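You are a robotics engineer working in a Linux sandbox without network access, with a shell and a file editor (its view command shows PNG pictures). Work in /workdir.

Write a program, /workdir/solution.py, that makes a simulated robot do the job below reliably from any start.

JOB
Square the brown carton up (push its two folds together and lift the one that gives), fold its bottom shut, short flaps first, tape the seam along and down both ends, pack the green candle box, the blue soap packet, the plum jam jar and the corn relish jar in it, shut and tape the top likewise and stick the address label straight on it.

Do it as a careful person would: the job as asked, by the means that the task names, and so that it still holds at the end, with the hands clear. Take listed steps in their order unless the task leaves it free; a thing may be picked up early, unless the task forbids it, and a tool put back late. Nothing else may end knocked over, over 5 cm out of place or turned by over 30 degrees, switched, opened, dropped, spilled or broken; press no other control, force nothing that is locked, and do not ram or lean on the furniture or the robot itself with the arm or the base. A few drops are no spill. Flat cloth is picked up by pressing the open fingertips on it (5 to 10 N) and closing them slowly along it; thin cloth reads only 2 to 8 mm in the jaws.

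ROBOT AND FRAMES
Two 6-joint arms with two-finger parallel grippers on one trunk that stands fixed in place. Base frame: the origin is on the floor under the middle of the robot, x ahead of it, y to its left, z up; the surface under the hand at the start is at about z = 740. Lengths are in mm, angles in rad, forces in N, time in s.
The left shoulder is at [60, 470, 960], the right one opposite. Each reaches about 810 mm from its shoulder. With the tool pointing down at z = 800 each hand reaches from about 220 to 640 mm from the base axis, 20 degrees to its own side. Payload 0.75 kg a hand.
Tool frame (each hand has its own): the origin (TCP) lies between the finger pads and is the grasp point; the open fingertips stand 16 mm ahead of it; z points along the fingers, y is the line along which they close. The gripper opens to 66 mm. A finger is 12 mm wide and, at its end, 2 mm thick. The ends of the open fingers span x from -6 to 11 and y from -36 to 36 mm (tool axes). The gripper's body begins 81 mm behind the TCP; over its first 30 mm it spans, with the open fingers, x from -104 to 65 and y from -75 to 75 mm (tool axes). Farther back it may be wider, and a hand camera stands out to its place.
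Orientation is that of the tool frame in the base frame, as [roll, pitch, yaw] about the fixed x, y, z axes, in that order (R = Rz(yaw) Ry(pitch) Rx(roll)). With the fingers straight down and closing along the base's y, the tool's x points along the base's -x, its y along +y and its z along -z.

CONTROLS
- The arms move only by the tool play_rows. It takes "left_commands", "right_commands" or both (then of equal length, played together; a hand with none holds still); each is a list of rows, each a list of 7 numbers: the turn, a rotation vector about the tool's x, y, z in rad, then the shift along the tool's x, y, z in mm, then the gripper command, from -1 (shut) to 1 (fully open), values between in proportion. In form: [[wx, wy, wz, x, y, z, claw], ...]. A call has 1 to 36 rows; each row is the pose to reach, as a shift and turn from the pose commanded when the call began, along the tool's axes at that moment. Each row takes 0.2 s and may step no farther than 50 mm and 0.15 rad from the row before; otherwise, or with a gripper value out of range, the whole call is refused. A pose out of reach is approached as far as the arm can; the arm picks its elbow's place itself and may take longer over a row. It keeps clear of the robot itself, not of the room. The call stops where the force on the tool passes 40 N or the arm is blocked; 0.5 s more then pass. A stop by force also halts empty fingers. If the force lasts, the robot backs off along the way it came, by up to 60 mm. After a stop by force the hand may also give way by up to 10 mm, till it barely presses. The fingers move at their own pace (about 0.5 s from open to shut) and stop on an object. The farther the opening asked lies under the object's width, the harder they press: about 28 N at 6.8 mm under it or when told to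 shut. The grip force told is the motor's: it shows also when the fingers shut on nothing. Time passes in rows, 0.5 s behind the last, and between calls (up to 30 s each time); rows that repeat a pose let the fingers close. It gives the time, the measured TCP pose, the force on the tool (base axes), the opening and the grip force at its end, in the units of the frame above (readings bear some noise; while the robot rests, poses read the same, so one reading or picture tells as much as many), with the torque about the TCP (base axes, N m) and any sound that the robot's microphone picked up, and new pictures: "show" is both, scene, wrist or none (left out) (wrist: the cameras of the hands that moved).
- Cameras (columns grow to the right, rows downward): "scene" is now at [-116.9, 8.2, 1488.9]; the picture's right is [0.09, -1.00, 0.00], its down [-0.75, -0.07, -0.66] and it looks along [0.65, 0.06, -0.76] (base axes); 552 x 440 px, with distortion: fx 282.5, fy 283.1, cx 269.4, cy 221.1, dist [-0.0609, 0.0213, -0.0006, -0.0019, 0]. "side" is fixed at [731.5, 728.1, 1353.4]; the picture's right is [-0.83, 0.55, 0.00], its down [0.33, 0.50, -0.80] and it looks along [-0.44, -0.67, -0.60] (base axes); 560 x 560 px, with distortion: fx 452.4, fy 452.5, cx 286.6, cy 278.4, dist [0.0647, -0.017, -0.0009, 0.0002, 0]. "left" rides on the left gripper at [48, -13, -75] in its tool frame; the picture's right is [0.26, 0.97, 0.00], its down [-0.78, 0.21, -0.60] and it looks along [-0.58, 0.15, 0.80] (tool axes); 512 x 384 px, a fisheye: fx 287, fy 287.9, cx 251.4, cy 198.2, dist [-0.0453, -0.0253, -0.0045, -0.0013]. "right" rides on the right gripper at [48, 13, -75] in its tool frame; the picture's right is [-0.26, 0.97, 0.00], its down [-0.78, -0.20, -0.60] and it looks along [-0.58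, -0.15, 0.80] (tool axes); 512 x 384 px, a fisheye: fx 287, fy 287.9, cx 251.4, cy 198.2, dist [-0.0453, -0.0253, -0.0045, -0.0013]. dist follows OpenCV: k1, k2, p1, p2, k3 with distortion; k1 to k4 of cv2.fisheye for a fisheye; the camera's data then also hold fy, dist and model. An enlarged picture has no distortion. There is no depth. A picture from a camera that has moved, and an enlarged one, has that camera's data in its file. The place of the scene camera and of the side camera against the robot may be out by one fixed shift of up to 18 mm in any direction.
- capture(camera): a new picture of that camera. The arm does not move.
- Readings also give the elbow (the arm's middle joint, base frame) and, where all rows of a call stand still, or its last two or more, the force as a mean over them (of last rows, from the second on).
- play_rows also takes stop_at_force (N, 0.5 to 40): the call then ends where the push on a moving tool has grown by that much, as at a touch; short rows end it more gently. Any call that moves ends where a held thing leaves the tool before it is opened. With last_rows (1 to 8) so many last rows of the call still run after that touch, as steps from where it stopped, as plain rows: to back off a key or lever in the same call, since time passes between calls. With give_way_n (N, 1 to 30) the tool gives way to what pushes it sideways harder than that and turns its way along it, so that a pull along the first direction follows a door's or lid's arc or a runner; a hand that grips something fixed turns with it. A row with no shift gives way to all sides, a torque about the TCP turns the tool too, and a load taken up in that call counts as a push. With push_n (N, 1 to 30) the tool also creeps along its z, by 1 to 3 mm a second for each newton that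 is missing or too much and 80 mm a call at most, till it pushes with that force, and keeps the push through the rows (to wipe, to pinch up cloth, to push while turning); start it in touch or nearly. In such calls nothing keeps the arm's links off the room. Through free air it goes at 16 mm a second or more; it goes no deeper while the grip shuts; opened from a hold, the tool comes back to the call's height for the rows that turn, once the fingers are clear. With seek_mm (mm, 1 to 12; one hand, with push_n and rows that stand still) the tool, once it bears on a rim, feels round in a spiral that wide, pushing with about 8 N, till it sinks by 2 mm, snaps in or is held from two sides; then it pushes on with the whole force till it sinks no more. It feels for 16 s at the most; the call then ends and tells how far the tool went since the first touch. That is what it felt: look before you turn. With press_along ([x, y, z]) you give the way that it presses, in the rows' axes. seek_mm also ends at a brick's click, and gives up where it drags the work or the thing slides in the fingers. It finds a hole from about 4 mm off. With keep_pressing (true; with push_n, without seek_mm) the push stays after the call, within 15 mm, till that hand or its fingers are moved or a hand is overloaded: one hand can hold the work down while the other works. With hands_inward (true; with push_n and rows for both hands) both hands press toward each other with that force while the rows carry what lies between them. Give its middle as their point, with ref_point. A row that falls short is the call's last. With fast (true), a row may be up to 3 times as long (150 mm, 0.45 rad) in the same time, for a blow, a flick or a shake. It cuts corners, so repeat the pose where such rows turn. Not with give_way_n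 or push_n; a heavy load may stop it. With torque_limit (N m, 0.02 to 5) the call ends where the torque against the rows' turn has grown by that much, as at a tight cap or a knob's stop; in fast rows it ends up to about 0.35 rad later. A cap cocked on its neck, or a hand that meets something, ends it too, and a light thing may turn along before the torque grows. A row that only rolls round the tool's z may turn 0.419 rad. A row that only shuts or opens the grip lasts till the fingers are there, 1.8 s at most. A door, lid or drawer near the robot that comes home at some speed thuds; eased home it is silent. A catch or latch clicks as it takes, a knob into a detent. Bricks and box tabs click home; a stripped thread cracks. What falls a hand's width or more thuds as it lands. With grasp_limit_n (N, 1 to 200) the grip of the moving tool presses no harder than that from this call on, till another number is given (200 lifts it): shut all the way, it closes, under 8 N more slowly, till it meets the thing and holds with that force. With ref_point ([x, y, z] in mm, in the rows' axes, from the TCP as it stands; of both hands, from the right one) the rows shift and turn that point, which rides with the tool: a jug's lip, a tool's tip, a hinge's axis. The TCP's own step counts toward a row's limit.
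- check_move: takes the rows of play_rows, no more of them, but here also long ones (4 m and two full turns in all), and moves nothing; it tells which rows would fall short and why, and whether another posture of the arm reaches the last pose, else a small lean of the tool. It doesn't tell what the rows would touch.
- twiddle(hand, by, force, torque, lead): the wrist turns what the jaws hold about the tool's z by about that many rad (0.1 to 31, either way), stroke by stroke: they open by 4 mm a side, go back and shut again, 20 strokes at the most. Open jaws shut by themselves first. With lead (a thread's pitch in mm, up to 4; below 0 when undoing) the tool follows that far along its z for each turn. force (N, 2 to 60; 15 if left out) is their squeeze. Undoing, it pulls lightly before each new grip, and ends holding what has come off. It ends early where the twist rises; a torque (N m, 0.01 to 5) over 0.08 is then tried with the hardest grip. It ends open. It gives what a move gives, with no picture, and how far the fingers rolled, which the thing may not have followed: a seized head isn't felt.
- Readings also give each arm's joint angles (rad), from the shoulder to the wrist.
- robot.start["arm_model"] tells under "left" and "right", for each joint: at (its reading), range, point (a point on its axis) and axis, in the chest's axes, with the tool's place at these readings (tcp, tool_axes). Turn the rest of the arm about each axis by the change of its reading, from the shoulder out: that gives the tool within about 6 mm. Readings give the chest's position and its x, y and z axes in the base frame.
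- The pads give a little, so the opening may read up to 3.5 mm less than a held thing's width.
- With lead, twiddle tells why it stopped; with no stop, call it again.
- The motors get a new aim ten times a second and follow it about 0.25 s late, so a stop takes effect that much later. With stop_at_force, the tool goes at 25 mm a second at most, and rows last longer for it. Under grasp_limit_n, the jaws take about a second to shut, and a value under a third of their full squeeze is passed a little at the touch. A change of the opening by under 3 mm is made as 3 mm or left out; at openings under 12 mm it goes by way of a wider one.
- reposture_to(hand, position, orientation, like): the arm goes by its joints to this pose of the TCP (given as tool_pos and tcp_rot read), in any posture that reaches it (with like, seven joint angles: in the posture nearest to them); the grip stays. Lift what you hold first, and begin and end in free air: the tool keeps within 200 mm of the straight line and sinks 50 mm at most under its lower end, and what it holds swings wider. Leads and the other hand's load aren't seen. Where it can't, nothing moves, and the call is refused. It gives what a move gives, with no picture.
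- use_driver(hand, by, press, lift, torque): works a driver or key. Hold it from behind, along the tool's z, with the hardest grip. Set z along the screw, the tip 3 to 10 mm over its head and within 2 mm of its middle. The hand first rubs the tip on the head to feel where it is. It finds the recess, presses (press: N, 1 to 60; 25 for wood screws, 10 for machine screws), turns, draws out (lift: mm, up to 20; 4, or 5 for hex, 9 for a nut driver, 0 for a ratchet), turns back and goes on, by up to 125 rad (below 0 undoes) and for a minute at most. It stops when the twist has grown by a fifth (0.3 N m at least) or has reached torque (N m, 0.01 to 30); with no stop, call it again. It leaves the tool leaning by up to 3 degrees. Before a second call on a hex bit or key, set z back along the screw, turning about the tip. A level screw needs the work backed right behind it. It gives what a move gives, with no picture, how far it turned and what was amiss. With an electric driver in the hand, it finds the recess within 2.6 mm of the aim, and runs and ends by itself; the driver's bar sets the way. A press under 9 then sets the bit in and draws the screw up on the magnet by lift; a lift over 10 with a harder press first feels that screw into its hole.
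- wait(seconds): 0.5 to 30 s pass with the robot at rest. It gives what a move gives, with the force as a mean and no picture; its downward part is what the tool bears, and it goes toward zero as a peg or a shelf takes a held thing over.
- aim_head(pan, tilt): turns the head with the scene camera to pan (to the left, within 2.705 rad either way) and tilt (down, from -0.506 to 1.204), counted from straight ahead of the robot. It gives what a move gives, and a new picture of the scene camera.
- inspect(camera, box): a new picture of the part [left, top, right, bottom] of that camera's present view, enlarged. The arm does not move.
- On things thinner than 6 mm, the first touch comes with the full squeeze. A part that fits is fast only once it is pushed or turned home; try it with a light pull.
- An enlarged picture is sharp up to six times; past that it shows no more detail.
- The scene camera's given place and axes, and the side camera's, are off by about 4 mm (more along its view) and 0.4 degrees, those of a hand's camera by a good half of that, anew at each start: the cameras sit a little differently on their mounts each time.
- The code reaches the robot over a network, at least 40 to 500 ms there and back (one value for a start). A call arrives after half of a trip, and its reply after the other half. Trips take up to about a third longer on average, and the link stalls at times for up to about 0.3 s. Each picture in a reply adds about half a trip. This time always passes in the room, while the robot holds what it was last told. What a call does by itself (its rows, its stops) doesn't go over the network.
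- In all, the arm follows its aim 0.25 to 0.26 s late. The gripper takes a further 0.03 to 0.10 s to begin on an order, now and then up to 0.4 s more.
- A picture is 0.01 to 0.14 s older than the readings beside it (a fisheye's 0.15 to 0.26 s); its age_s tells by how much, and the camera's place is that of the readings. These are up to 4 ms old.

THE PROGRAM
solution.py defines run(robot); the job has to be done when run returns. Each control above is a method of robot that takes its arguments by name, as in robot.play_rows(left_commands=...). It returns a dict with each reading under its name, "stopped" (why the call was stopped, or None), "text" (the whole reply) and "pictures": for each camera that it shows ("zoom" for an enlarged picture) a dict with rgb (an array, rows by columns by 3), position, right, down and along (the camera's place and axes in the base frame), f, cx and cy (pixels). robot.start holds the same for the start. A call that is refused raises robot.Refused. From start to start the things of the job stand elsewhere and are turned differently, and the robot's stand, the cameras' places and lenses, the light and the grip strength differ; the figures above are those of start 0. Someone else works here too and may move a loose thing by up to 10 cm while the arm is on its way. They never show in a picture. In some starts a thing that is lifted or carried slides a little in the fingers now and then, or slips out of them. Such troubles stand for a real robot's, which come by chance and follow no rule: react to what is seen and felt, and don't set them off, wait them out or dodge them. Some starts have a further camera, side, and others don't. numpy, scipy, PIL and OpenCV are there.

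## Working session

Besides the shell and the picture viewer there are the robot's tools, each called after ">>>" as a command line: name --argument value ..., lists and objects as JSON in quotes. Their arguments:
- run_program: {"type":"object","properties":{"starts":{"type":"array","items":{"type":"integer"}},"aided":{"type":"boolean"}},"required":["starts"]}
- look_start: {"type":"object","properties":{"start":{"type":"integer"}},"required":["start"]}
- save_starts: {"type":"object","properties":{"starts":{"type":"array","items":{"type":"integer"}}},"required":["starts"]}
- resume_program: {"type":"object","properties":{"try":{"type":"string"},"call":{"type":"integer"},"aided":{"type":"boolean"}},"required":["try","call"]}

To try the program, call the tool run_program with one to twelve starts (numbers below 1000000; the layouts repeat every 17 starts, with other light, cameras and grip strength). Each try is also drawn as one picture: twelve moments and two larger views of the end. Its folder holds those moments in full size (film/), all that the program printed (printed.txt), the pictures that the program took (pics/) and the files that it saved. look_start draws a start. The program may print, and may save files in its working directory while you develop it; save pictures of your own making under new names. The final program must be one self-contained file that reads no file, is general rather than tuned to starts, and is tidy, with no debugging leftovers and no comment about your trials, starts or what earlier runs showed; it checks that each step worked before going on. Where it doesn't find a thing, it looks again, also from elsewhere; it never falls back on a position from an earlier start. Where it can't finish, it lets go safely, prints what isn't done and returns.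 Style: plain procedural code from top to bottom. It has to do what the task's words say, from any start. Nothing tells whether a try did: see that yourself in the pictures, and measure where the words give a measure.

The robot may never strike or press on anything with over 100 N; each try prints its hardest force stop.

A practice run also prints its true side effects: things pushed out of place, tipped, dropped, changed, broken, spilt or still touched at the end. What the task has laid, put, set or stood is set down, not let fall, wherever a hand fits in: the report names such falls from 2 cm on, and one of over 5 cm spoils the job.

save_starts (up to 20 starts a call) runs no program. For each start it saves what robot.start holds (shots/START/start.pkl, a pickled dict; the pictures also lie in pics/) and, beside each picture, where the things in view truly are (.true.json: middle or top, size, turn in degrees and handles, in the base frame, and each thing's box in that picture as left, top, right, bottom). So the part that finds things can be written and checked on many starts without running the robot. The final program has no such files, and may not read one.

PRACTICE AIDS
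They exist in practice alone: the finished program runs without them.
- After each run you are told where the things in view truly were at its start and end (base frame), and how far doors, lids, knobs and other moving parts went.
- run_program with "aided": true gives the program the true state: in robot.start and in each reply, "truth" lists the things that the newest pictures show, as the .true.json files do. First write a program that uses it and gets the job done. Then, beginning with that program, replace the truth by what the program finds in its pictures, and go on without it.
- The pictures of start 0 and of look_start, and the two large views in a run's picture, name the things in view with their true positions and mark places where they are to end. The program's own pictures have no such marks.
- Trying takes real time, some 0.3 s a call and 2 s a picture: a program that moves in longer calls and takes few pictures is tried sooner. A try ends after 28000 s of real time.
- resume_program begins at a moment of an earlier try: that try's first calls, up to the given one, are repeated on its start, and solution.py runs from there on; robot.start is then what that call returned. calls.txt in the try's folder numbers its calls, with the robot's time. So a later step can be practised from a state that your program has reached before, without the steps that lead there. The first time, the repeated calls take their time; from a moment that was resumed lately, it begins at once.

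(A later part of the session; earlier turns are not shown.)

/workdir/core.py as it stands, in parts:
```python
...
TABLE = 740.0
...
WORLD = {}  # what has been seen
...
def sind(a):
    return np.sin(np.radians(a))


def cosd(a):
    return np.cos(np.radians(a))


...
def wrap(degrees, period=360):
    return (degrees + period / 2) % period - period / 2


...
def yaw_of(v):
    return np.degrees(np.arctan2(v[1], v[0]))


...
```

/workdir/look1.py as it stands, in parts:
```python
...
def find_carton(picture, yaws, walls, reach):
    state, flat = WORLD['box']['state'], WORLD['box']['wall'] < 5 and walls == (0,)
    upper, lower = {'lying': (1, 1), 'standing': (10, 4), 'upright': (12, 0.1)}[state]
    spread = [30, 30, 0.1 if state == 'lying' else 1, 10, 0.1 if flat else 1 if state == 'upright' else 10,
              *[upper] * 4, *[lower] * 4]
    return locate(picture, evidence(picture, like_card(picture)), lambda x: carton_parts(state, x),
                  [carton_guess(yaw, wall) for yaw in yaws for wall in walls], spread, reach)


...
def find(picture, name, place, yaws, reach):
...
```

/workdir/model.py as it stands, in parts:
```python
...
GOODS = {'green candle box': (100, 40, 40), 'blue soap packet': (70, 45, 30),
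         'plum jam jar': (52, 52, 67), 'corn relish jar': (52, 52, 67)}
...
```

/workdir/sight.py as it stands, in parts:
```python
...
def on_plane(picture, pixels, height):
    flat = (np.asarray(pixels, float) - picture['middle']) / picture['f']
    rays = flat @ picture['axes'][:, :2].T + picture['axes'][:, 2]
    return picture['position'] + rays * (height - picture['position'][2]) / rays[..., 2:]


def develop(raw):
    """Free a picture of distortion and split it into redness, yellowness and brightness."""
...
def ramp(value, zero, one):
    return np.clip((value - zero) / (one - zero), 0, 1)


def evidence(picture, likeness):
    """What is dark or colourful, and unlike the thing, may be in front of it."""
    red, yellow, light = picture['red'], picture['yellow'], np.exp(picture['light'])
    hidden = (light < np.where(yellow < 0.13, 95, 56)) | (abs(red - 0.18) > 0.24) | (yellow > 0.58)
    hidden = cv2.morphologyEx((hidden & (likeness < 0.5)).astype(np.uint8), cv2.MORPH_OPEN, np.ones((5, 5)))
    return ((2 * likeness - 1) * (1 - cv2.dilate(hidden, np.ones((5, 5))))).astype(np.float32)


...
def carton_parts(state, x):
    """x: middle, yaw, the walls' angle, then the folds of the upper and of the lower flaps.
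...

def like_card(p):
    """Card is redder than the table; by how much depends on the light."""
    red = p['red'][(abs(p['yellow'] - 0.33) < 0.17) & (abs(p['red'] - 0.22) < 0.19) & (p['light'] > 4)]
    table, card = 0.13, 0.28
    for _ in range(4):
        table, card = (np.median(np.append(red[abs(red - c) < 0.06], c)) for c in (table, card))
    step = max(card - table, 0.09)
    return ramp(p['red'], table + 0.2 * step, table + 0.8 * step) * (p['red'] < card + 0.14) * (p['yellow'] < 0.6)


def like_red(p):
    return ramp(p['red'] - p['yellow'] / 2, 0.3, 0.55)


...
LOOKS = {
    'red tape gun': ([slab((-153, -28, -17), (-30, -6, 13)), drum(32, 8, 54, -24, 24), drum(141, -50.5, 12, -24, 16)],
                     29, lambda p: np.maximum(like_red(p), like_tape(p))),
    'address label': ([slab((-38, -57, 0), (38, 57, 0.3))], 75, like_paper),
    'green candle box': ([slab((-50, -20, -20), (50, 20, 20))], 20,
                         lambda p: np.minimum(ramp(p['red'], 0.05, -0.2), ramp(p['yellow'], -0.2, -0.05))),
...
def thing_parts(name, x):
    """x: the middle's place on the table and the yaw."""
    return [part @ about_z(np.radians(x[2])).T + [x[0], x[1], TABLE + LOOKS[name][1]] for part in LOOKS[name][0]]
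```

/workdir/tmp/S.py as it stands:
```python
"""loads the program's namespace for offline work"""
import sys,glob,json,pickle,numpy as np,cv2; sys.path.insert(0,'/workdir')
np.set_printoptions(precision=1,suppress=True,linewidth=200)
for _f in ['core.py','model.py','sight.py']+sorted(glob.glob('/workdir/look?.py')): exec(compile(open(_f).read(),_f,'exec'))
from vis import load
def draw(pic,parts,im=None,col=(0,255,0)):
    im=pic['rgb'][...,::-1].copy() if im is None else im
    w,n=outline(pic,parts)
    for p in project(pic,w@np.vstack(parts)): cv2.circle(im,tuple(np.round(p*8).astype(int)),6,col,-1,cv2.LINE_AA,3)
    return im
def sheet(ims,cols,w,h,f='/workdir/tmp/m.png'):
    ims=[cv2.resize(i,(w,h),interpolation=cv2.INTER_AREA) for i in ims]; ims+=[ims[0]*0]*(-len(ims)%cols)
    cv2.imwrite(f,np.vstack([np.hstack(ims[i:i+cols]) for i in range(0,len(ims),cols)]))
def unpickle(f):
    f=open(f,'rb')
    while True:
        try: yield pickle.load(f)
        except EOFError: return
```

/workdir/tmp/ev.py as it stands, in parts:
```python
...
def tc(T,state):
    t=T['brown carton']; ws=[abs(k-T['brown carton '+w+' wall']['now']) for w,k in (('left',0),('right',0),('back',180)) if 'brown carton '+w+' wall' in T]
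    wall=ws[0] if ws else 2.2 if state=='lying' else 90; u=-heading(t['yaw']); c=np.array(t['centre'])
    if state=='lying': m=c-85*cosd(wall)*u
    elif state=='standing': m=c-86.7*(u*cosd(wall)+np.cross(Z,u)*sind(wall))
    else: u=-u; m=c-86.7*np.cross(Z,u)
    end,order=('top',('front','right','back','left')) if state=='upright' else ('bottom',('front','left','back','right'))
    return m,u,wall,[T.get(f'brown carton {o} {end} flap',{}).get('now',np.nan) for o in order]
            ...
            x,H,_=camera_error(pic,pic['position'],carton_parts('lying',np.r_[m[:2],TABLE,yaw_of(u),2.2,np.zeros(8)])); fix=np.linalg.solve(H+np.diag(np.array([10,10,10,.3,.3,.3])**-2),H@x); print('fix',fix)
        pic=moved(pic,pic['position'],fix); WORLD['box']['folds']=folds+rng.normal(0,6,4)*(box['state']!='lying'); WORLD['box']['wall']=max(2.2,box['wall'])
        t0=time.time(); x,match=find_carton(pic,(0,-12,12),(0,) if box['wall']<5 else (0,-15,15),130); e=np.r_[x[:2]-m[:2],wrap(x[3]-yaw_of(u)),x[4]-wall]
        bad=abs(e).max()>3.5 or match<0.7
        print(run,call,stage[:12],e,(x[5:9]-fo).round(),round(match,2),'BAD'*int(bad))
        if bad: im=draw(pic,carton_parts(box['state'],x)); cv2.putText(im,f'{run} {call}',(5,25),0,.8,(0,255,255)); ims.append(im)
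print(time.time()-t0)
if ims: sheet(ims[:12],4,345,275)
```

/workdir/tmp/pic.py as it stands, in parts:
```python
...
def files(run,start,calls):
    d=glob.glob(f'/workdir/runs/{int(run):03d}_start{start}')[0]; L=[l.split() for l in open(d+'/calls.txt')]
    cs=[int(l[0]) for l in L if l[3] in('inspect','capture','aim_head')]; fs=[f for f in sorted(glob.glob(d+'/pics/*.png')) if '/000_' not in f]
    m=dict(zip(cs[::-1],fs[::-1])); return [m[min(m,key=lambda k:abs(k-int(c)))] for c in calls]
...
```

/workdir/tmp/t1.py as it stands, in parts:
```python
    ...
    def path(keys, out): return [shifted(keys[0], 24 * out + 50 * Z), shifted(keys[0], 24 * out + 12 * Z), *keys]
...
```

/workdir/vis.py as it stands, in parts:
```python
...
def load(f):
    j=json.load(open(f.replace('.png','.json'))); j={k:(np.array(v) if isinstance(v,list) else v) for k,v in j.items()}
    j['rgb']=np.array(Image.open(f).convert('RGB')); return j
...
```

View /workdir/start0/pics/000_scene.png

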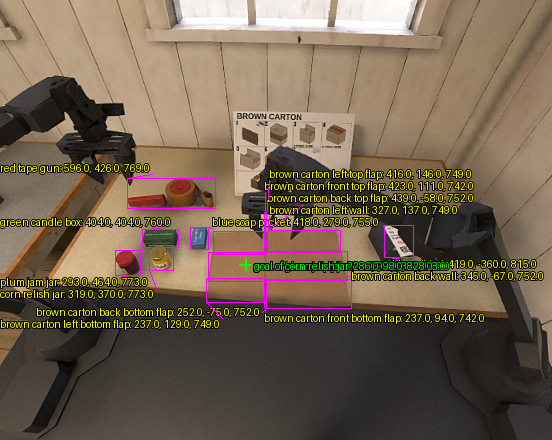

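```bash
cd /workdir && export OMP_NUM_THREADS=1 && cat > tmp/ev2.py <<'E'
exec(open('tmp/S.py').read()); import time
sys.path.insert(0,'tmp'); from pic import files
ims=[]
for d in sys.argv[1:]:
    run,st=d.split('/')[-1].split('_start'); WORLD['things']={}; ALL={}
    recs=[r for r in unpickle(d+'/truth.pkl') if r[1]=='survey']
    for r in recs: ALL.update({t['name']:t for t in r[2]})
    for k,(call,stage,truth,js,box) in enumerate(recs[1:3]):
        f=files(run,st,[call])[0]; pic=develop(load(f)); im=None
        for name in (['red tape gun',*GOODS] if k==0 else ['address label']):
            t0=time.time()
            yaws={'red tape gun':range(-130,-40,15),'address label':range(-140,-40,20)}.get(name,[0] if 'jar' in name else range(0,180,30))
            x,match=find(pic,name,on_plane(pic,[276,220],770),yaws,400)
            WORLD['things'][name]=(np.r_[x[:2],TABLE+LOOKS[name][1]],x[2]); t=ALL.get(name)
            print(run,st,name,x,round(match,2),t and (x[:2]-t['centre'][:2],round(wrap(x[2]-t['yaw'],180),1)),round(time.time()-t0,2))
            im=draw(pic,thing_parts(name,x),im)
        ims.append(im)
sheet(ims,4,414,330)
E
python3 tmp/ev2.py runs/077_start0 runs/077_start1 runs/077_start7 runs/080_start3
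```

```text
077 0 red tape gun [602.8 432.2 -77.9] 0.56 None 0.03
077 0 green candle box [405.5 411.1  97.7] 0.56 (array([1.5, 7.1]), np.float64(0.7)) 0.02
077 0 blue soap packet [425.9 289.7  12.2] 0.55 (array([ 7.9, 10.7]), np.float64(5.2)) 0.02
077 0 plum jam jar [295.3 470.3  -0. ] 0.59 (array([2.3, 6.3]), np.float64(-18.0)) 0.01
077 0 corn relish jar [321.1 377.4  -0. ] 0.62 (array([2.1, 7.4]), np.float64(-74.0)) 0.01Traceback (most recent call last):
  File "/workdir/tmp/ev2.py", line 13, in <module>
    x,match=find(pic,name,on_plane(pic,[276,220],770),yaws,400)
            ~~~~^^^^^^^^^^^^^^^^^^^^^^^^^^^^^^^^^^^^^^^^^^^^^^^
  File "/workdir/look1.py", line 140, in find
    return locate(picture, signs, lambda x: thing_parts(name, x), [(*place[:2], yaw) for yaw in yaws],
                  [30, 30, 0.1 if 'jar' in name else 15], reach)
  File "sight.py", line 132, in locate
    slid = sorted((slide(np.array(x, float), reach) for x in guesses), key=lambda s: -s[0])
  File "sight.py", line 132, in <genexpr>
    slid = sorted((slide(np.array(x, float), reach) for x in guesses), key=lambda s: -s[0])
                   ~~~~~^^^^^^^^^^^^^^^^^^^^^^^^^^^
  File "sight.py", line 126, in slide
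    scores = cv2.matchTemplate(np.pad(small, pad), 1.6 * shape - 0.6 * cv2.dilate(shape, np.ones((5, 5))),
                               cv2.TM_CCORR)
cv2.error: OpenCV(4.12.0) /io/opencv/modules/imgproc/src/templmatch.cpp:1168: error: (-215:Assertion failed) (depth == CV_8U || depth == CV_32F) && type == _templ.type() && _img.dims() <= 2 in function 'matchTemplate'
```

View /workdir/tmp/m.png

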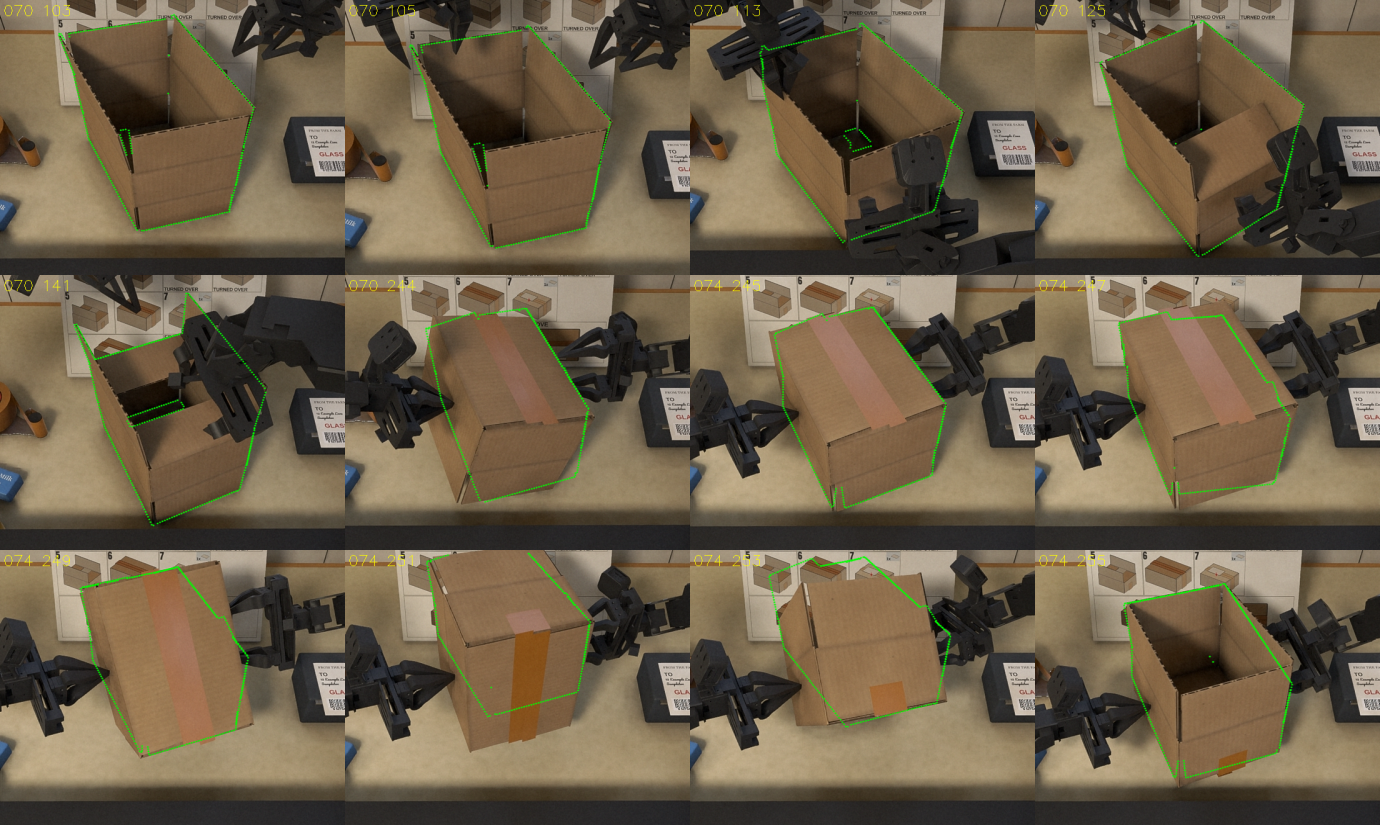

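```bash
cd /workdir && export OMP_NUM_THREADS=1 && sed -i 's/    return np.clip((value - zero) \/ (one - zero), 0, 1)/    return np.clip((value - zero) \/ (one - zero), 0, 1).astype(np.float32)/' sight.py && python3 tmp/ev2.py runs/077_start0 runs/077_start1 runs/077_start7 runs/080_start3
```

```text
077 0 red tape gun [602.8 432.2 -77.9] 0.56 None 0.03
077 0 green candle box [405.5 411.1  97.7] 0.56 (array([1.5, 7.1]), np.float64(0.7)) 0.02
077 0 blue soap packet [425.9 289.7  12.2] 0.55 (array([ 7.9, 10.7]), np.float64(5.2)) 0.02
077 0 plum jam jar [295.3 470.3  -0. ] 0.59 (array([2.3, 6.3]), np.float64(-18.0)) 0.01
077 0 corn relish jar [321.1 377.4  -0. ] 0.62 (array([2.1, 7.4]), np.float64(-74.0)) 0.01
077 0 address label [ 429.6 -349.8  -74. ] 0.89 (array([10.6, 10.2]), np.float64(-0.0)) 0.03
077 1 red tape gun [560.6 398.8 -82.8] 0.58 (array([10.6, -7.2]), np.float64(-0.8)) 0.03
077 1 green candle box [337.2 483.   82.4] 0.43 (array([ 4.2, -1. ]), np.float64(1.4)) 0.02
077 1 blue soap packet [414.1 294.   -0.4] 0.66 (array([ 4.1, -4. ]), np.float64(3.6)) 0.02
077 1 plum jam jar [340.1 371.    0. ] 0.59 (array([ 5.1, -4. ]), np.float64(-77.0)) 0.01
077 1 corn relish jar [328.6 290.5  -0. ] 0.69 (array([ 4.6, -4.5]), np.float64(-5.0)) 0.01
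077 1 address label [ 504.7 -308.4  -89.4] 0.64 (array([ 9.7, -8.4]), np.float64(0.6)) 0.02
077 7 red tape gun [576.8 431.2 -94.8] 0.54 (array([-9.2,  3.2]), np.float64(0.2)) 0.03
077 7 green candle box [404.2 462.7  71.6] 0.5 (array([-8.8,  9.7]), np.float64(0.6)) 0.02
077 7 blue soap packet [432.6 327.  133.2] 0.57 (array([-8.4,  8. ]), np.float64(-6.8)) 0.02
077 7 plum jam jar [279.6 426.4  -0. ] 0.52 (array([-8.4,  6.4]), np.float64(90.0)) 0.01
077 7 corn relish jar [296.1 330.3  -0. ] 0.66 (array([-8.9,  7.3]), np.float64(60.0)) 0.01
077 7 address label [ 459.9 -285.   -98. ] 0.84 (array([-11.1,  12. ]), np.float64(-0.0)) 0.02
080 3 red tape gun [557.  307.  -83.9] 0.57 None 0.03
080 3 green candle box [420.5 329.   94.8] 0.71 (array([5.5, 4. ]), np.float64(-3.2)) 0.02
080 3 blue soap packet [417.3 203.9 179.6] 0.59 (array([7.3, 5.9]), np.float64(3.6)) 0.02
080 3 plum jam jar [316.5 373.2   0. ] 0.58 (array([5.5, 5.2]), np.float64(21.0)) 0.01
080 3 corn relish jar [308.9 209.9  -0. ] 0.61 (array([3.9, 4.9]), np.float64(90.0)) 0.01
080 3 address label [ 496.2 -393.9  -90.1] 0.89 (array([1.2, 6.1]), np.float64(-0.1)) 0.02
```

View /workdir/tmp/m.png

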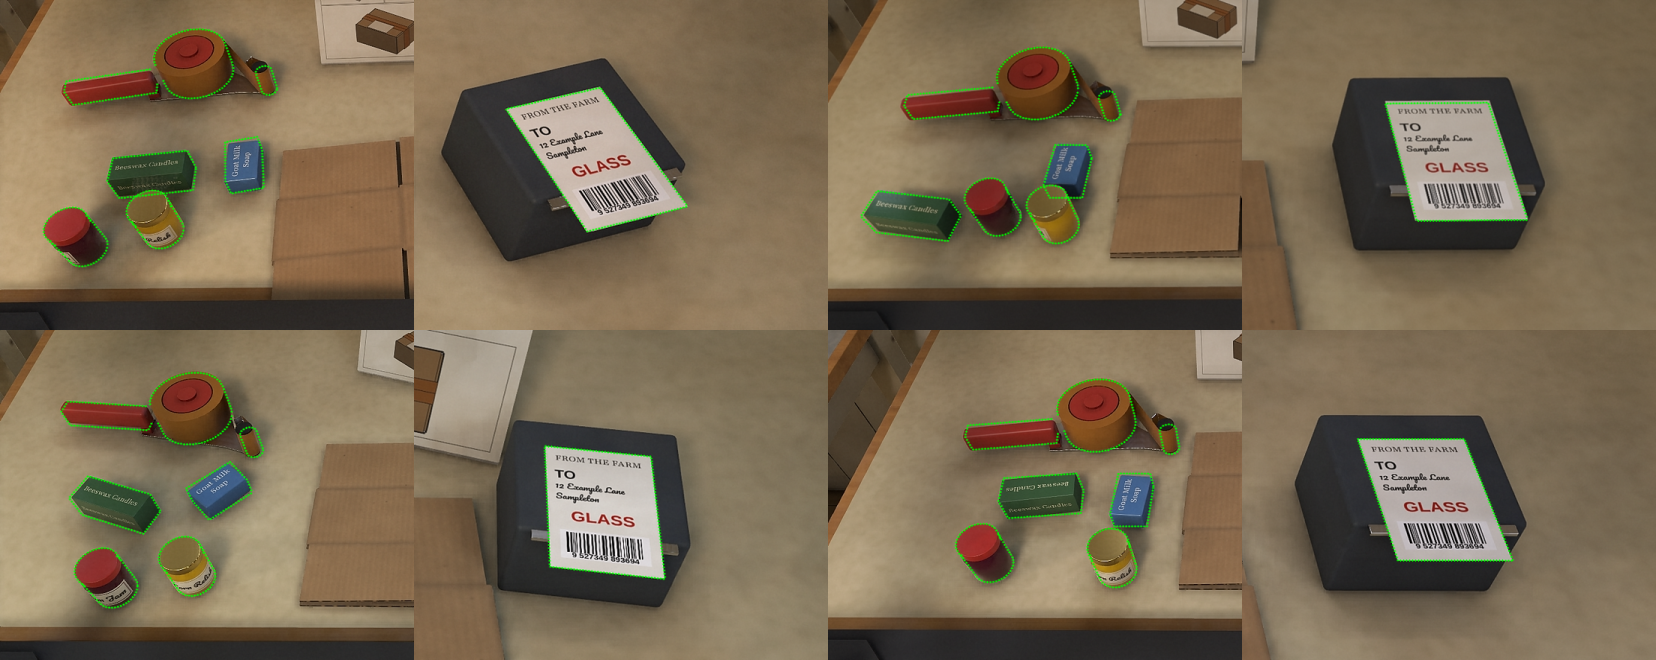

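```bash
cd /workdir && export OMP_NUM_THREADS=1 && sed -i "s/        if bad: im=draw/        if bad and box['state']=='upright': im=draw/; s/sheet(ims\[:12\],4,345,275)/sheet(ims[::max(1,len(ims)\/\/6)][:6],3,552,440)/" tmp/ev.py && python3 tmp/ev.py runs/070_start5 runs/074_start5 runs/075_start5 | tail -28; python3 - <<'E'
exec(open('/workdir/tmp/S.py').read())
for call,stage,truth,js,box in unpickle('runs/074_start5/truth.pkl'):
    if call in (257,258,259,260,261,262,263,264):
        print(call,stage)
        for t in truth:
            if 'carton' in t['name']: print('  ',{k:v for k,v in t.items() if k not in ('box',)})
        break
E
```

```text
074 243 turn_over [ 1.9 -0.5  0.4  0.2] [-4.  2. -4.  1.] 0.74 
074 245 turn_over [28.  -5.3  1.  -1.1] [-8.  1. -6. -5.] 0.62 BAD
074 247 turn_over [ 34.4   5.8   0.2 -14. ] [3. 6. 5. 7.] 0.34 BAD
074 249 turn_over [95.5 16.9  5.4 -5.3] [  6.   5.  -1. -11.] 0.35 BAD
074 251 turn_over [269.4 -12.1  80.9  -7.7] [ 1. -5. -9.  2.] 0.24 BAD
074 253 turn_over [ 202.2 -152.4 -175.4  -15.1] [ 0. -6. -6.  3.] 0.22 BAD
074 255 turn_over [ 103.8 -160.7 -179.9   -4. ] [ 7.  7. -4.  6.] 0.53 BAD
074 257 turn_over [  78.  -161.6  179.7   -0.2] [ 3.  7. -1.  7.] 0.56 BAD
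074 259 turn_over [ 7.7  1.5 -0.3  2.9] [2. 3. 1. 2.] 0.71 BAD
074 264 spread_flaps [ 9.7  3.3 -0.1  0.4] [ 2.  3.  0. -1.] 0.72 BAD
074 269 spread_flaps [8.7 4.3 0.8 0.3] [6. 3. 2. 1.] 0.59 BAD
074 271 spread_flaps [9.3 4.6 0.7 0.3] [ 2.  4. -1. -9.] 0.46 BAD
074 281 pack_all [8.2 5.  0.8 0.2] [  3.   1.  -3. -14.] 0.39 BAD
074 308 pack_all [9.1 4.5 0.8 0.1] [ 3.  6. -2. -1.] 0.4 BAD
074 331 pack_all [9.  3.7 0.6 0.3] [ 2.  3. -2. -9.] 0.5 BAD
074 356 pack_all [9.1 3.4 0.6 0.6] [ 2.  3. -0.  0.] 0.59 BAD
075 370 shut_top [ 1.3 -1.1  0.3  0.6] [ 1. -2.  2. -1.] 0.55 BAD
075 376 shut_top [5.5 2.9 0.3 0.2] [ 3.  6. nan -1.] 0.55 BAD
075 381 shut_top [5.5 3.8 0.6 0.7] [ 4. -4. -5. -1.] 0.59 BAD
075 387 shut_top [7.2 3.4 0.7 0.8] [2. 5. 1. 8.] 0.75 BAD
075 390 shut_top [3.2 2.5 1.6 1.6] [  2.  -3.  -0. -12.] 0.56 BAD
075 394 shut_top [7.8 3.  0.2 0.7] [ 7.  1.  2. 10.] 0.75 BAD
075 397 shut_top [3.9 1.2 0.4 2.2] [ 5. -3. -0.  4.] 0.64 BAD
075 421 tape_seam() [ -2.6  20.1 -10.2  14.6] [-9. -5. 13.  4.] 0.82 BAD
075 425 tape_seam() [-24.2  -7.3   0.5 -14.9] [ 1. -2.  1. -8.] 0.45 BAD
075 441 tape_seam() [7.1 2.9 0.6 1.9] [10.  9. -3. 14.] 0.65 BAD
075 444 tape_seam() [-0.6 -0.5  0.7  0.2] [ 2.  3. -2.  3.] 0.68 BAD
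0.1631629467010498
257 turn_over
   {'name': 'brown carton', 'centre': [331.0, 82.0, 812.0], 'size': [240.0, 101.0, 4.0], 'yaw': 22.0, 'tilt': 94, 'foot_top_z': [755.0, 869.0]}
   {'name': 'brown carton back wall', 'centre': [402.0, -76.0, 798.0], 'moves': 'turns', 'axis': [-0.08, 0.05, -1.0], 'pivot': [512.0, -29.0, 792.0], 'now': 92.3, 'shut_open': [90.0, 0.0]}
   {'name': 'brown carton back top flap', 'centre': [409.0, -81.0, 892.0], 'handles': [[411.0, -82.0, 926.0]], 'moves': 'turns', 'axis': [-0.92, -0.38, 0.05], 'pivot': [405.0, -79.0, 849.0], 'now': 0.6, 'shut_open': [90.0, 0.0]}
   {'name': 'brown carton front top flap', 'centre': [338.0, 77.0, 905.0], 'handles': [[341.0, 75.0, 940.0]], 'moves': 'turns', 'axis': [0.92, 0.38, -0.05], 'pivot': [335.0, 79.0, 862.0], 'now': 0.4, 'shut_open': [90.0, 0.0]}
   {'name': 'brown carton front bottom flap', 'centre': [343.0, 44.0, 758.0], 'handles': [[320.0, -3.0, 758.0]], 'moves': 'turns', 'axis': [-0.92, -0.38, 0.05], 'pivot': [327.0, 84.0, 761.0], 'now': 90.2, 'shut_open': [90.0, 0.0]}
   {'name': 'brown carton back bottom flap', 'centre': [381.0, -34.0, 751.0], 'handles': [[405.0, 13.0, 751.0]], 'moves': 'turns', 'axis': [0.92, 0.38, -0.05], 'pivot': [398.0, -74.0, 748.0], 'now': 89.8, 'shut_open': [90.0, 0.0]}
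   {'name': 'brown carton left bottom flap', 'centre': [289.0, -23.0, 763.0], 'handles': [[332.0, -34.0, 759.0]], 'moves': 'turns', 'axis': [0.41, -0.91, -0.08], 'pivot': [250.0, -41.0, 765.0], 'now': 89.9, 'shut_open': [90.0, 0.0]}
   {'name': 'brown carton right bottom flap', 'centre': [436.0, 33.0, 754.0], 'handles': [[393.0, 44.0, 758.0]], 'moves': 'turns', 'axis': [-0.41, 0.91, 0.08], 'pivot': [475.0, 51.0, 752.0], 'now': 89.9, 'shut_open': [90.0, 0.0]}
   {'name': 'brown carton right wall', 'centre': [479.0, 49.0, 799.0], 'moves': 'turns', 'axis': [-0.08, 0.05, -1.0], 'pivot': [443.0, 125.0, 805.0], 'now': 87.7, 'shut_open': [90.0, 0.0]}
   {'name': 'brown carton left wall', 'centre': [254.0, -43.0, 812.0], 'moves': 'turns', 'axis': [-0.08, 0.05, -1.0], 'pivot': [290.0, -120.0, 805.0], 'now': 87.7, 'shut_open': [90.0, 0.0]}
   {'name': 'brown carton right top flap', 'centre': [486.0, 44.0, 888.0], 'handles': [[489.0, 43.0, 923.0]], 'moves': 'turns', 'axis': [0.41, -0.91, -0.08], 'pivot': [482.0, 46.0, 845.0], 'now': -0.0, 'shut_open': [90.0, 0.0]}
```

View /workdir/tmp/m.png

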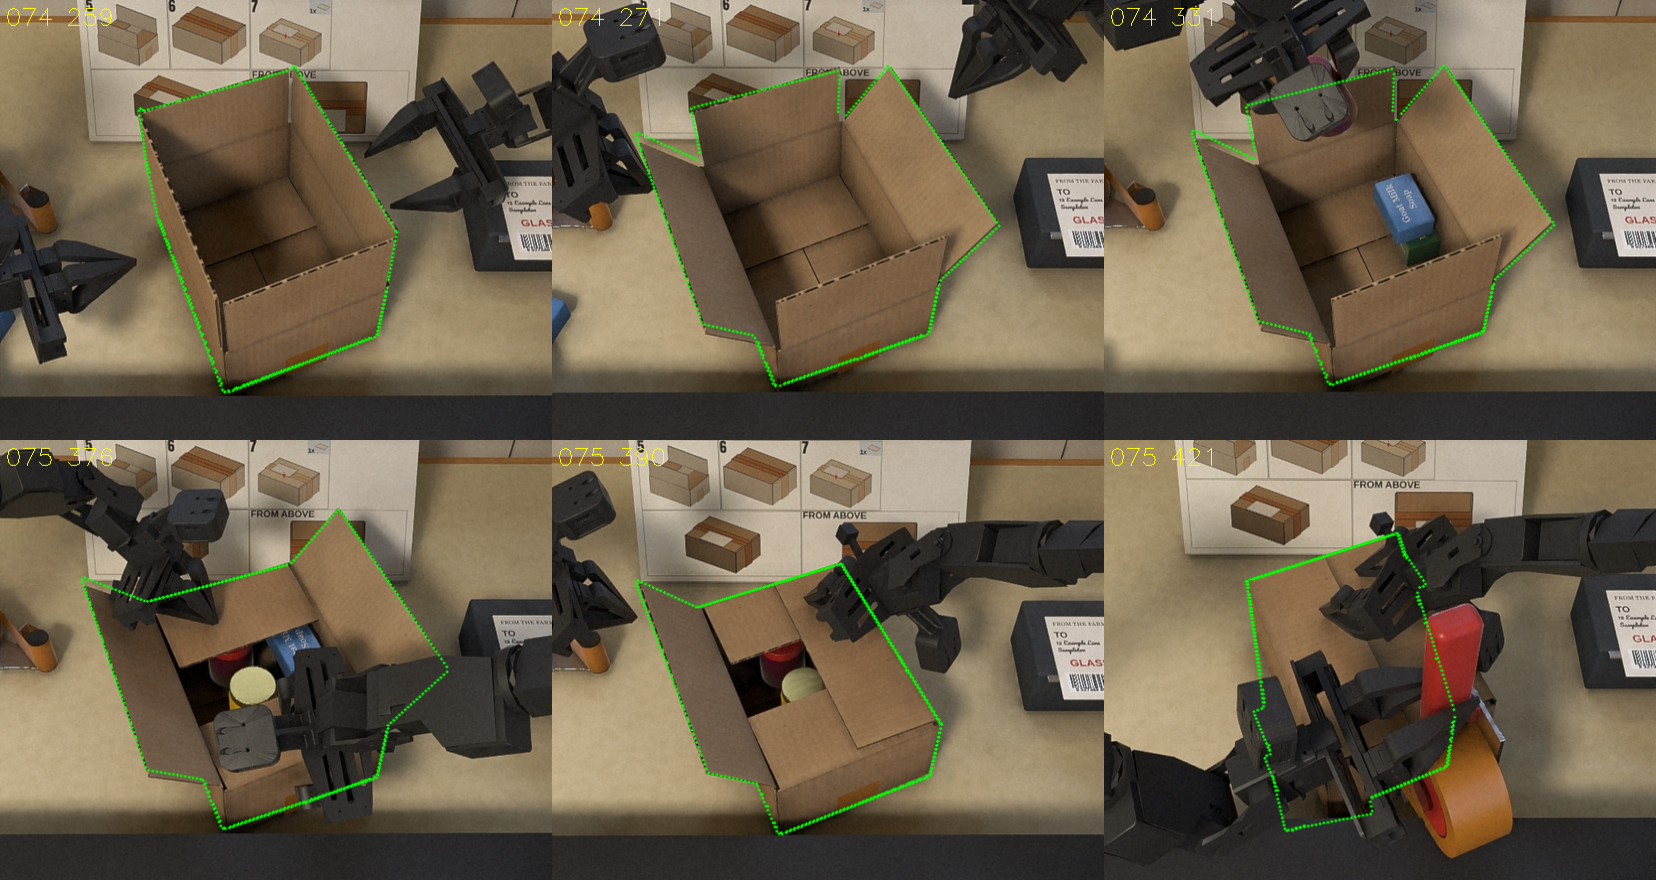

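```bash
cd /workdir && export OMP_NUM_THREADS=1 && python3 - <<'E'
s=open('tmp/ev.py').read()
s=s.replace("        if bad and box['state']=='upright': im=draw","        if call in (271,259) and run=='074':\n            xt=np.r_[m[:2],TABLE,yaw_of(u),wall,folds,90,90,90,90]; print(T['brown carton'],x,xt); ims.append(draw(pic,carton_parts('upright',xt))); e=evidence(pic,like_card(pic)); ims.append(draw(pic,carton_parts('upright',x),cv2.cvtColor((e*127+128).astype(np.uint8),cv2.COLOR_GRAY2BGR),(0,0,255)))\n        if 0: im=draw").replace("        print(run,call,stage","        0 and print(run,call,stage").replace('3,552,440','2,690,550')
open('tmp/ev3.py','w').write(s)
E
python3 tmp/ev3.py runs/070_start5 runs/074_start5
```

```text
fix [ 11.8 -15.4  -6.5  -0.2  -0.1  -0.1]
{'name': 'brown carton', 'centre': [329.0, 83.0, 792.0], 'size': [240.0, 101.0, 4.0], 'yaw': 22.0, 'tilt': 90, 'foot_top_z': [742.0, 843.0]} [369.2   4.1 739.9  21.7  90.6   2.2   3.3   1.2   2.3  90.   90.   90.   90. ] [361.5   2.6 740.   22.   87.7   0.4   0.    0.5  -0.   90.   90.   90.   90. ]
{'name': 'brown carton', 'centre': [327.0, 84.0, 792.0], 'size': [240.0, 101.0, 4.0], 'yaw': 22.0, 'tilt': 90, 'foot_top_z': [742.0, 843.0]} [368.7   8.2 739.9  22.7  88.  -39.3   3.6 -40.6  -8.9  90.   90.   90.   90. ] [359.5   3.6 740.   22.   87.7 -41.2   0.  -39.6  -0.   90.   90.   90.   90. ]
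0.14136409759521484
```

View /workdir/tmp/m.png

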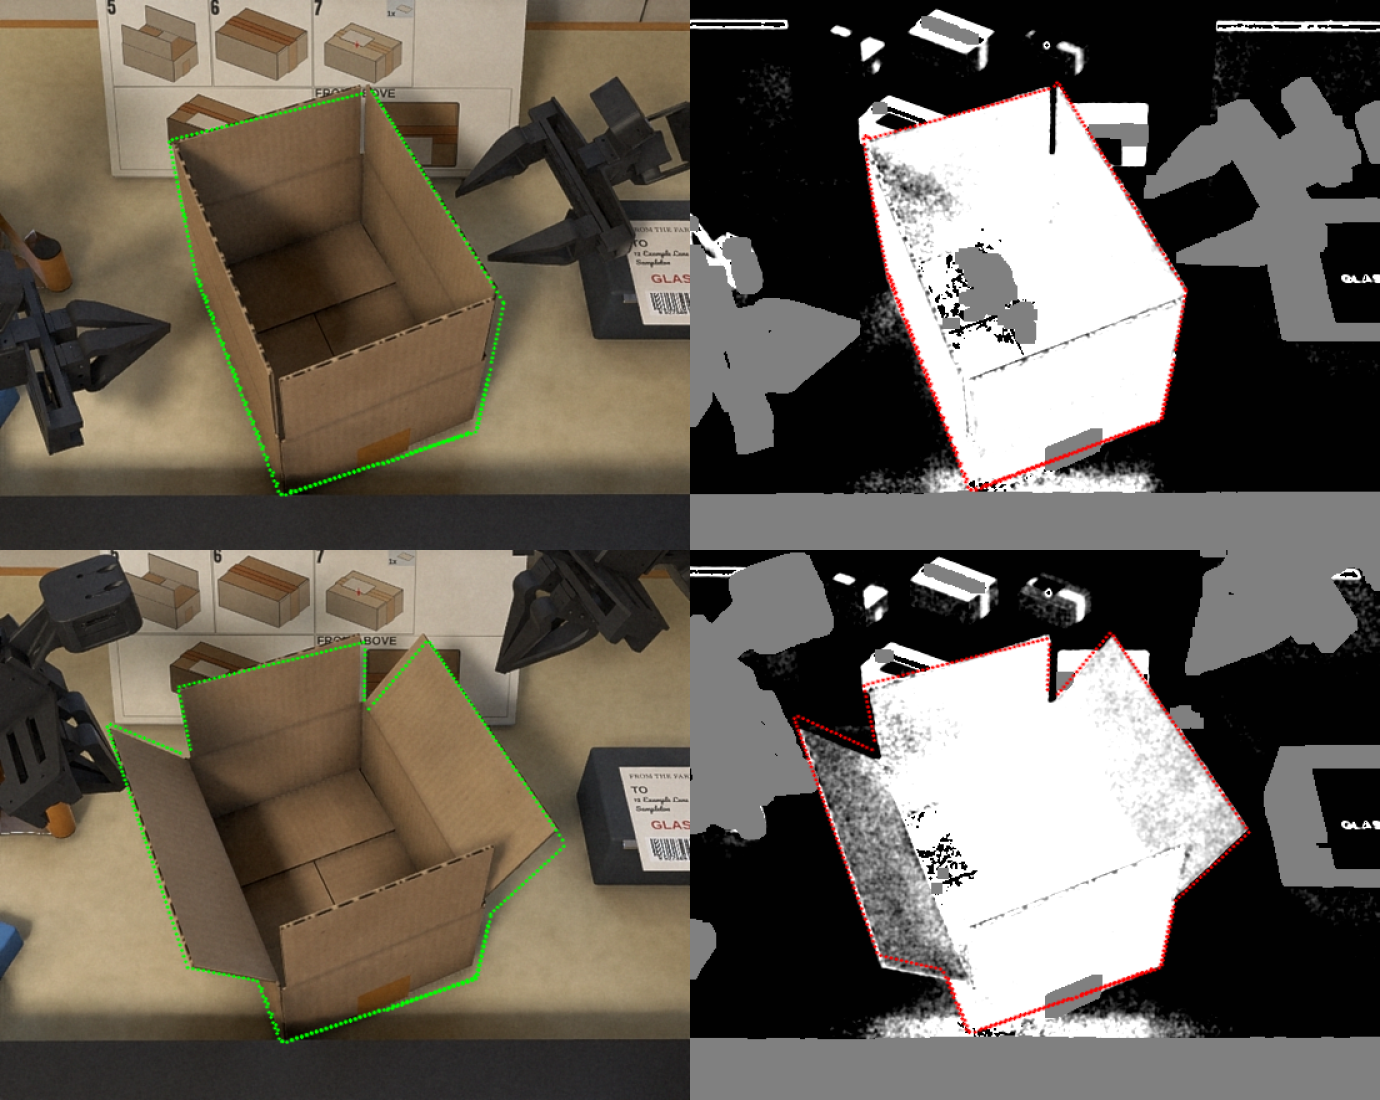

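```bash
cd /workdir && export OMP_NUM_THREADS=1 && python3 - <<'E'
exec(open('tmp/S.py').read())
sys.path.insert(0,'tmp'); from pic import files
fs=files(74,5,[271])+files(79,1,[999])+files(80,3,[20])+files(70,7,[999])
ims=[]
for f in fs:
    p=develop(load(f)); ims.append(p['rgb'][...,::-1])
    for k in (0,0.3,0.55):
        v=p['red']-k*p['yellow']; m=0.205-k*0.3
        ims.append(cv2.cvtColor(np.clip((v-m)*900+128,0,255).astype(np.uint8),cv2.COLOR_GRAY2BGR))
sheet(ims,4,345,275)
E
```

```text
(no output)
```

View /workdir/tmp/m.png

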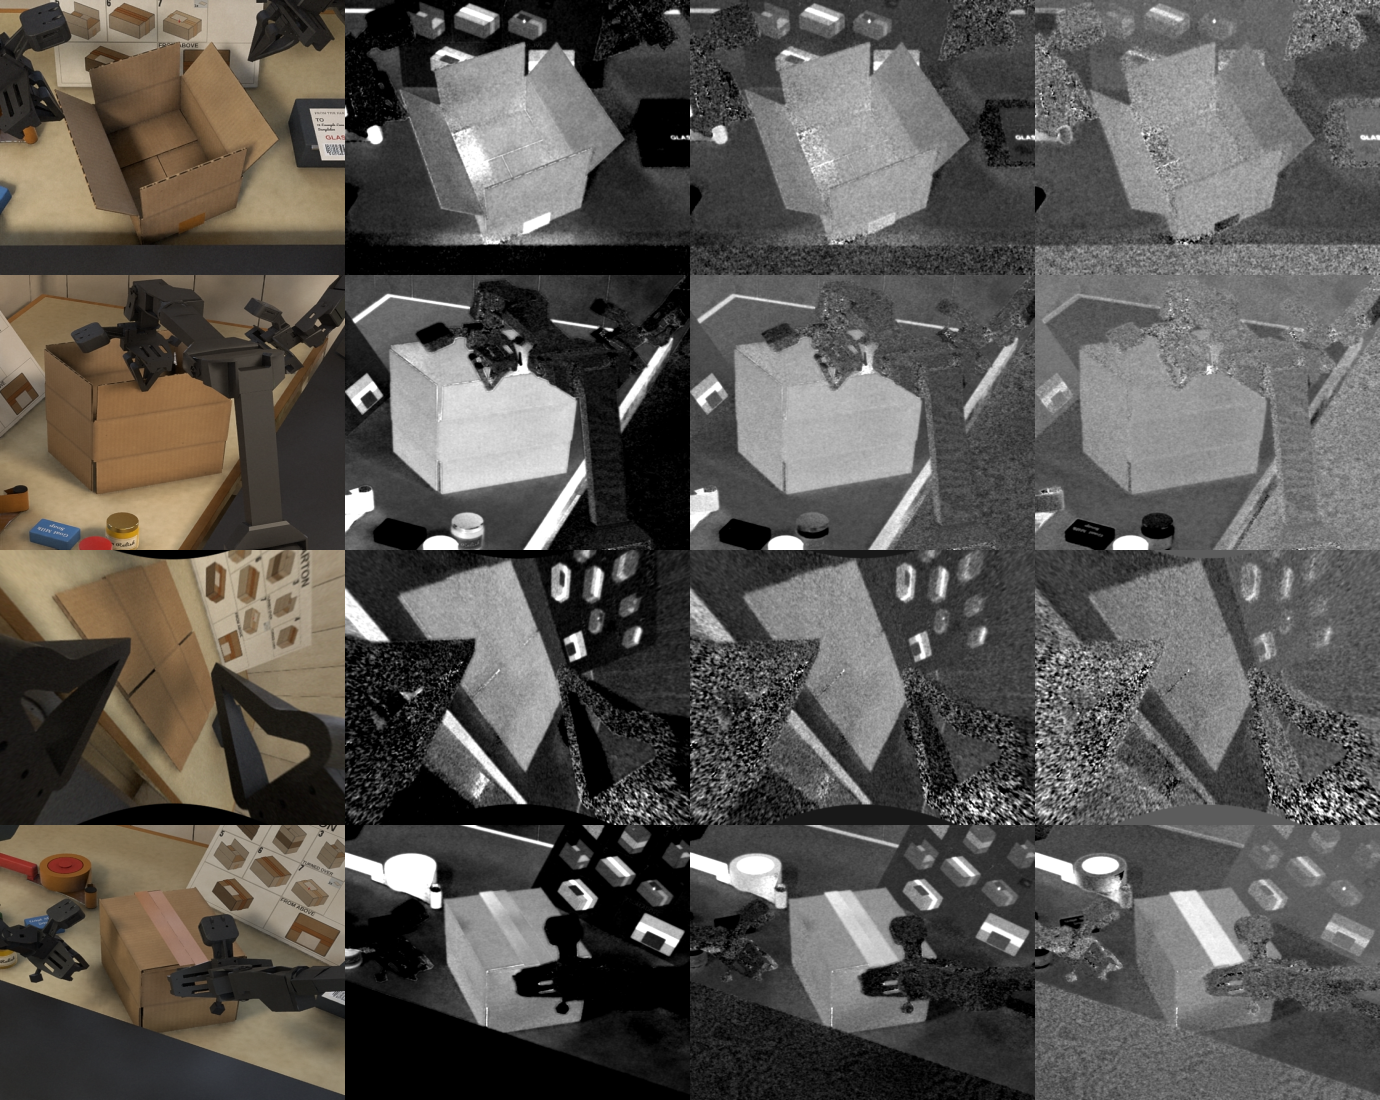

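```bash
cd /workdir && export OMP_NUM_THREADS=1 && python3 - <<'E'
s=open('sight.py').read()
a=s.index('def like_card'); b=s.index('def like_red')
s=s[:a]+'''def like_card(p):
    """Card is redder than the table, in sun and shade; by how much depends on the camera."""
    hue = p['red'] - p['yellow'] / 3
    plain = hue[(abs(p['yellow'] - 0.33) < 0.17) & (abs(p['red'] - 0.22) < 0.19) & (p['light'] > 4)]
    table, card = 0.045, 0.165
    for _ in range(4):
        table, card = (np.median(np.append(plain[abs(plain - c) < 0.05], c)) for c in (table, card))
    step = max(card - table, 0.08)
    return (ramp(hue, table + 0.2 * step, table + 0.8 * step) * (p['red'] > table + 0.09)
            * (hue < card + 0.13) * (p['yellow'] < 0.6))


'''+s[b:]
open('sight.py','w').write(s)
s=open('look1.py').read()
s=s.replace("1 if state == 'upright' else 10,","2 if state == 'upright' else 10,")
open('look1.py','w').write(s)
s=open('tmp/ev.py').read()
s=s.replace("else: u=-u; m=c-86.7*np.cross(Z,u)","else: u=-u; wall=180-wall; m=c-86.7*(u*cosd(wall)+np.cross(Z,u)*sind(wall))").replace("max(2.2,box['wall'])","max(2.2,box['wall']) if box['state']!='upright' else 90").replace("if bad and box['state']=='upright':","if bad:").replace("        pic=develop(load(f))\n","        pic=develop(load(f))\n        if run=='074' and 244<call<258: continue\n")
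open('tmp/ev.py','w').write(s)
E
python3 tmp/ev.py runs/070_start5 runs/074_start5 runs/075_start5 | cut -c1-90
```

```text
fix [ 12.7 -14.6  -7.1  -0.3  -0.1  -0.1]
070 8 free_carton [ 0.1  0.1 -0.   0.2] [nan -0.  0.  0.] 0.93 
070 27 free_carton [-0.2  0.2 -0.1  0.2] [nan nan  0.  0.] 0.95 
070 30 square_up [-0.4  0.3 -0.2  0.2] [nan  0.  0.  0.] 0.95 
070 50 square_up [ 0.6  0.5  0.2 -0. ] [nan  0.  0.  0.] 0.92 
070 53 square_up [ 0.3  0.2  0.2 -0. ] [nan  0.  0.  0.] 0.93 
070 81 square_up [ 1.7 -0.1  0.6 -1.3] [ 0. nan -0. -0.] 0.86 
070 83 stand_up [ 1.9 -0.6  0.3 -1.6] [nan  0. -0. -0.] 0.86 
070 89 stand_up [ 1.4  0.3  0.  -1.4] [nan  0. -0. -0.] 0.91 
070 91 stand_up [ 2.1 -0.1  0.3 -1.1] [ 0.  1. -0. -0.] 0.91 
070 103 stand_up [ 4.9 -0.4 -0.2  0. ] [0. 3. 1. 9.] 0.87 BAD
070 105 fold_bottom_ [ 5.4 -0.4 -0.2  0.1] [-1.  4.  2.  5.] 0.86 BAD
070 111 fold_bottom_ [ 3.5 -1.4  0.5  1.1] [ 1.  3.  1. 12.] 0.8 
070 113 fold_bottom_ [ 7.9  0.7  0.5 -0.8] [10.  4.  2. -3.] 0.79 BAD
070 120 fold_bottom_ [ 2.9 -1.2 -0.4  1.2] [ 1.  3.  1. -2.] 0.77 
070 125 fold_bottom_ [ 4.7 -1.   0.7  0.5] [ 1.  2.  2. -4.] 0.79 BAD
070 134 fold_bottom_ [ 0.9 -0.8 -0.4  0.9] [-0. -8. -0. -3.] 0.78 
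070 136 fold_bottom_ [ 1.8 -2.6  0.3 -0.5] [-1. -3.  1.  8.] 0.76 
070 141 fold_bottom_ [-0.3 -1.  -0.7  1.1] [ -0. -13.   1.  -3.] 0.73 
070 144 fold_long_fl [ 0.2 -1.1 -0.5  1.1] [-0. -3. -0. -3.] 0.77 
070 150 fold_long_fl [ 2.1 -0.4 -0.3  0.2] [-4.  6.  3. 12.] 0.9 
070 155 fold_long_fl [-1.  -1.4 -0.5  1.1] [ 1. -3.  0. -7.] 0.86 
070 197 tape_seam [-0.3 -0.6 -0.5  0.8] [-17.   5.   2.   8.] 0.82 
070 199 tape_seam [ 1.6 -0.2 -0.7 -2.8] [-13.  10.  -1.   9.] 0.71 
070 234 turn_over [-0.3 -1.  -0.3  0.8] [-5. -4.  1.  6.] 0.83 
070 242 turn_over [ 0.4 -0.6 -0.5  0.2] [ -4.  -3.   1. -11.] 0.76 
070 244 turn_over [13.7  2.1 -0.1 -2.2] [-6.  6. -8. -6.] 0.28 BAD
074 235 turn_over [ 0.  -1.  -0.3  0.6] [ 2. -7.  1.  4.] 0.77 
074 243 turn_over [ 2.1 -0.4  0.2 -0.5] [-18.   3.   0.  -8.] 0.77 
074 259 turn_over [ 3.2 -0.6 -0.  -0.2] [ 1.  2.  1. -3.] 0.74 
074 264 spread_flaps [ 3.6  0.   0.  -0.7] [9. 2. 1. 7.] 0.79 BAD
074 269 spread_flaps [ 2.6  0.5  0.8 -0.2] [ 2.  2. -0. -9.] 0.63 BAD
074 271 spread_flaps [ 3.8  0.6  0.6 -0.6] [1. 2. 1. 2.] 0.59 BAD
074 281 pack_all [ 3.5  0.6  0.6 -0.6] [ 1. -3.  1.  2.] 0.58 BAD
074 308 pack_all [ 3.3  0.5  0.6 -0.7] [2. 2. 1. 6.] 0.62 BAD
074 331 pack_all [ 3.4  0.2  0.5 -0.7] [2. 3. 0. 7.] 0.64 BAD
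074 356 pack_all [ 3.2 -0.1  0.4 -0.6] [1. 2. 1. 2.] 0.66 BAD
075 370 shut_top [ 2.7 -0.4  0.2 -1. ] [ 1.  2.  2. -1.] 0.62 BAD
075 376 shut_top [ 1.1 -0.2  0.2 -1.8] [ 2.  5. nan  1.] 0.65 BAD
075 381 shut_top [ 2.2  0.3  0.4 -1. ] [ 2. -2. -1. -9.] 0.67 BAD
075 387 shut_top [ 2.9  1.1  0.6 -0.9] [  2.   1.   3. -17.] 0.86 
075 390 shut_top [ 1.2  0.8  0.7 -0.6] [ 3.  0.  3. -1.] 0.85 
075 394 shut_top [ 1.9  0.4  0.3 -0.4] [11.  1.  3. -9.] 0.85 
075 397 shut_top [ 0.8 -0.6  0.2  2. ] [-1.  4.  7.  0.] 0.88 
075 421 tape_seam() [ 0.2  0.1  0.  -0.1] [ 2.  1.  3. -1.] 0.75 
075 425 tape_seam() [ 0.5 -1.2  0.7 -0.7] [ 2.  5.  2. -1.] 0.84 
075 441 tape_seam() [ 1.2 -0.2  0.5  0.9] [-2. -6.  2. -1.] 0.84 
075 444 tape_seam() [-0.7 -0.9  0.4 -0.7] [-1.  2. -1.  8.] 0.8 
0.15962004661560059
```

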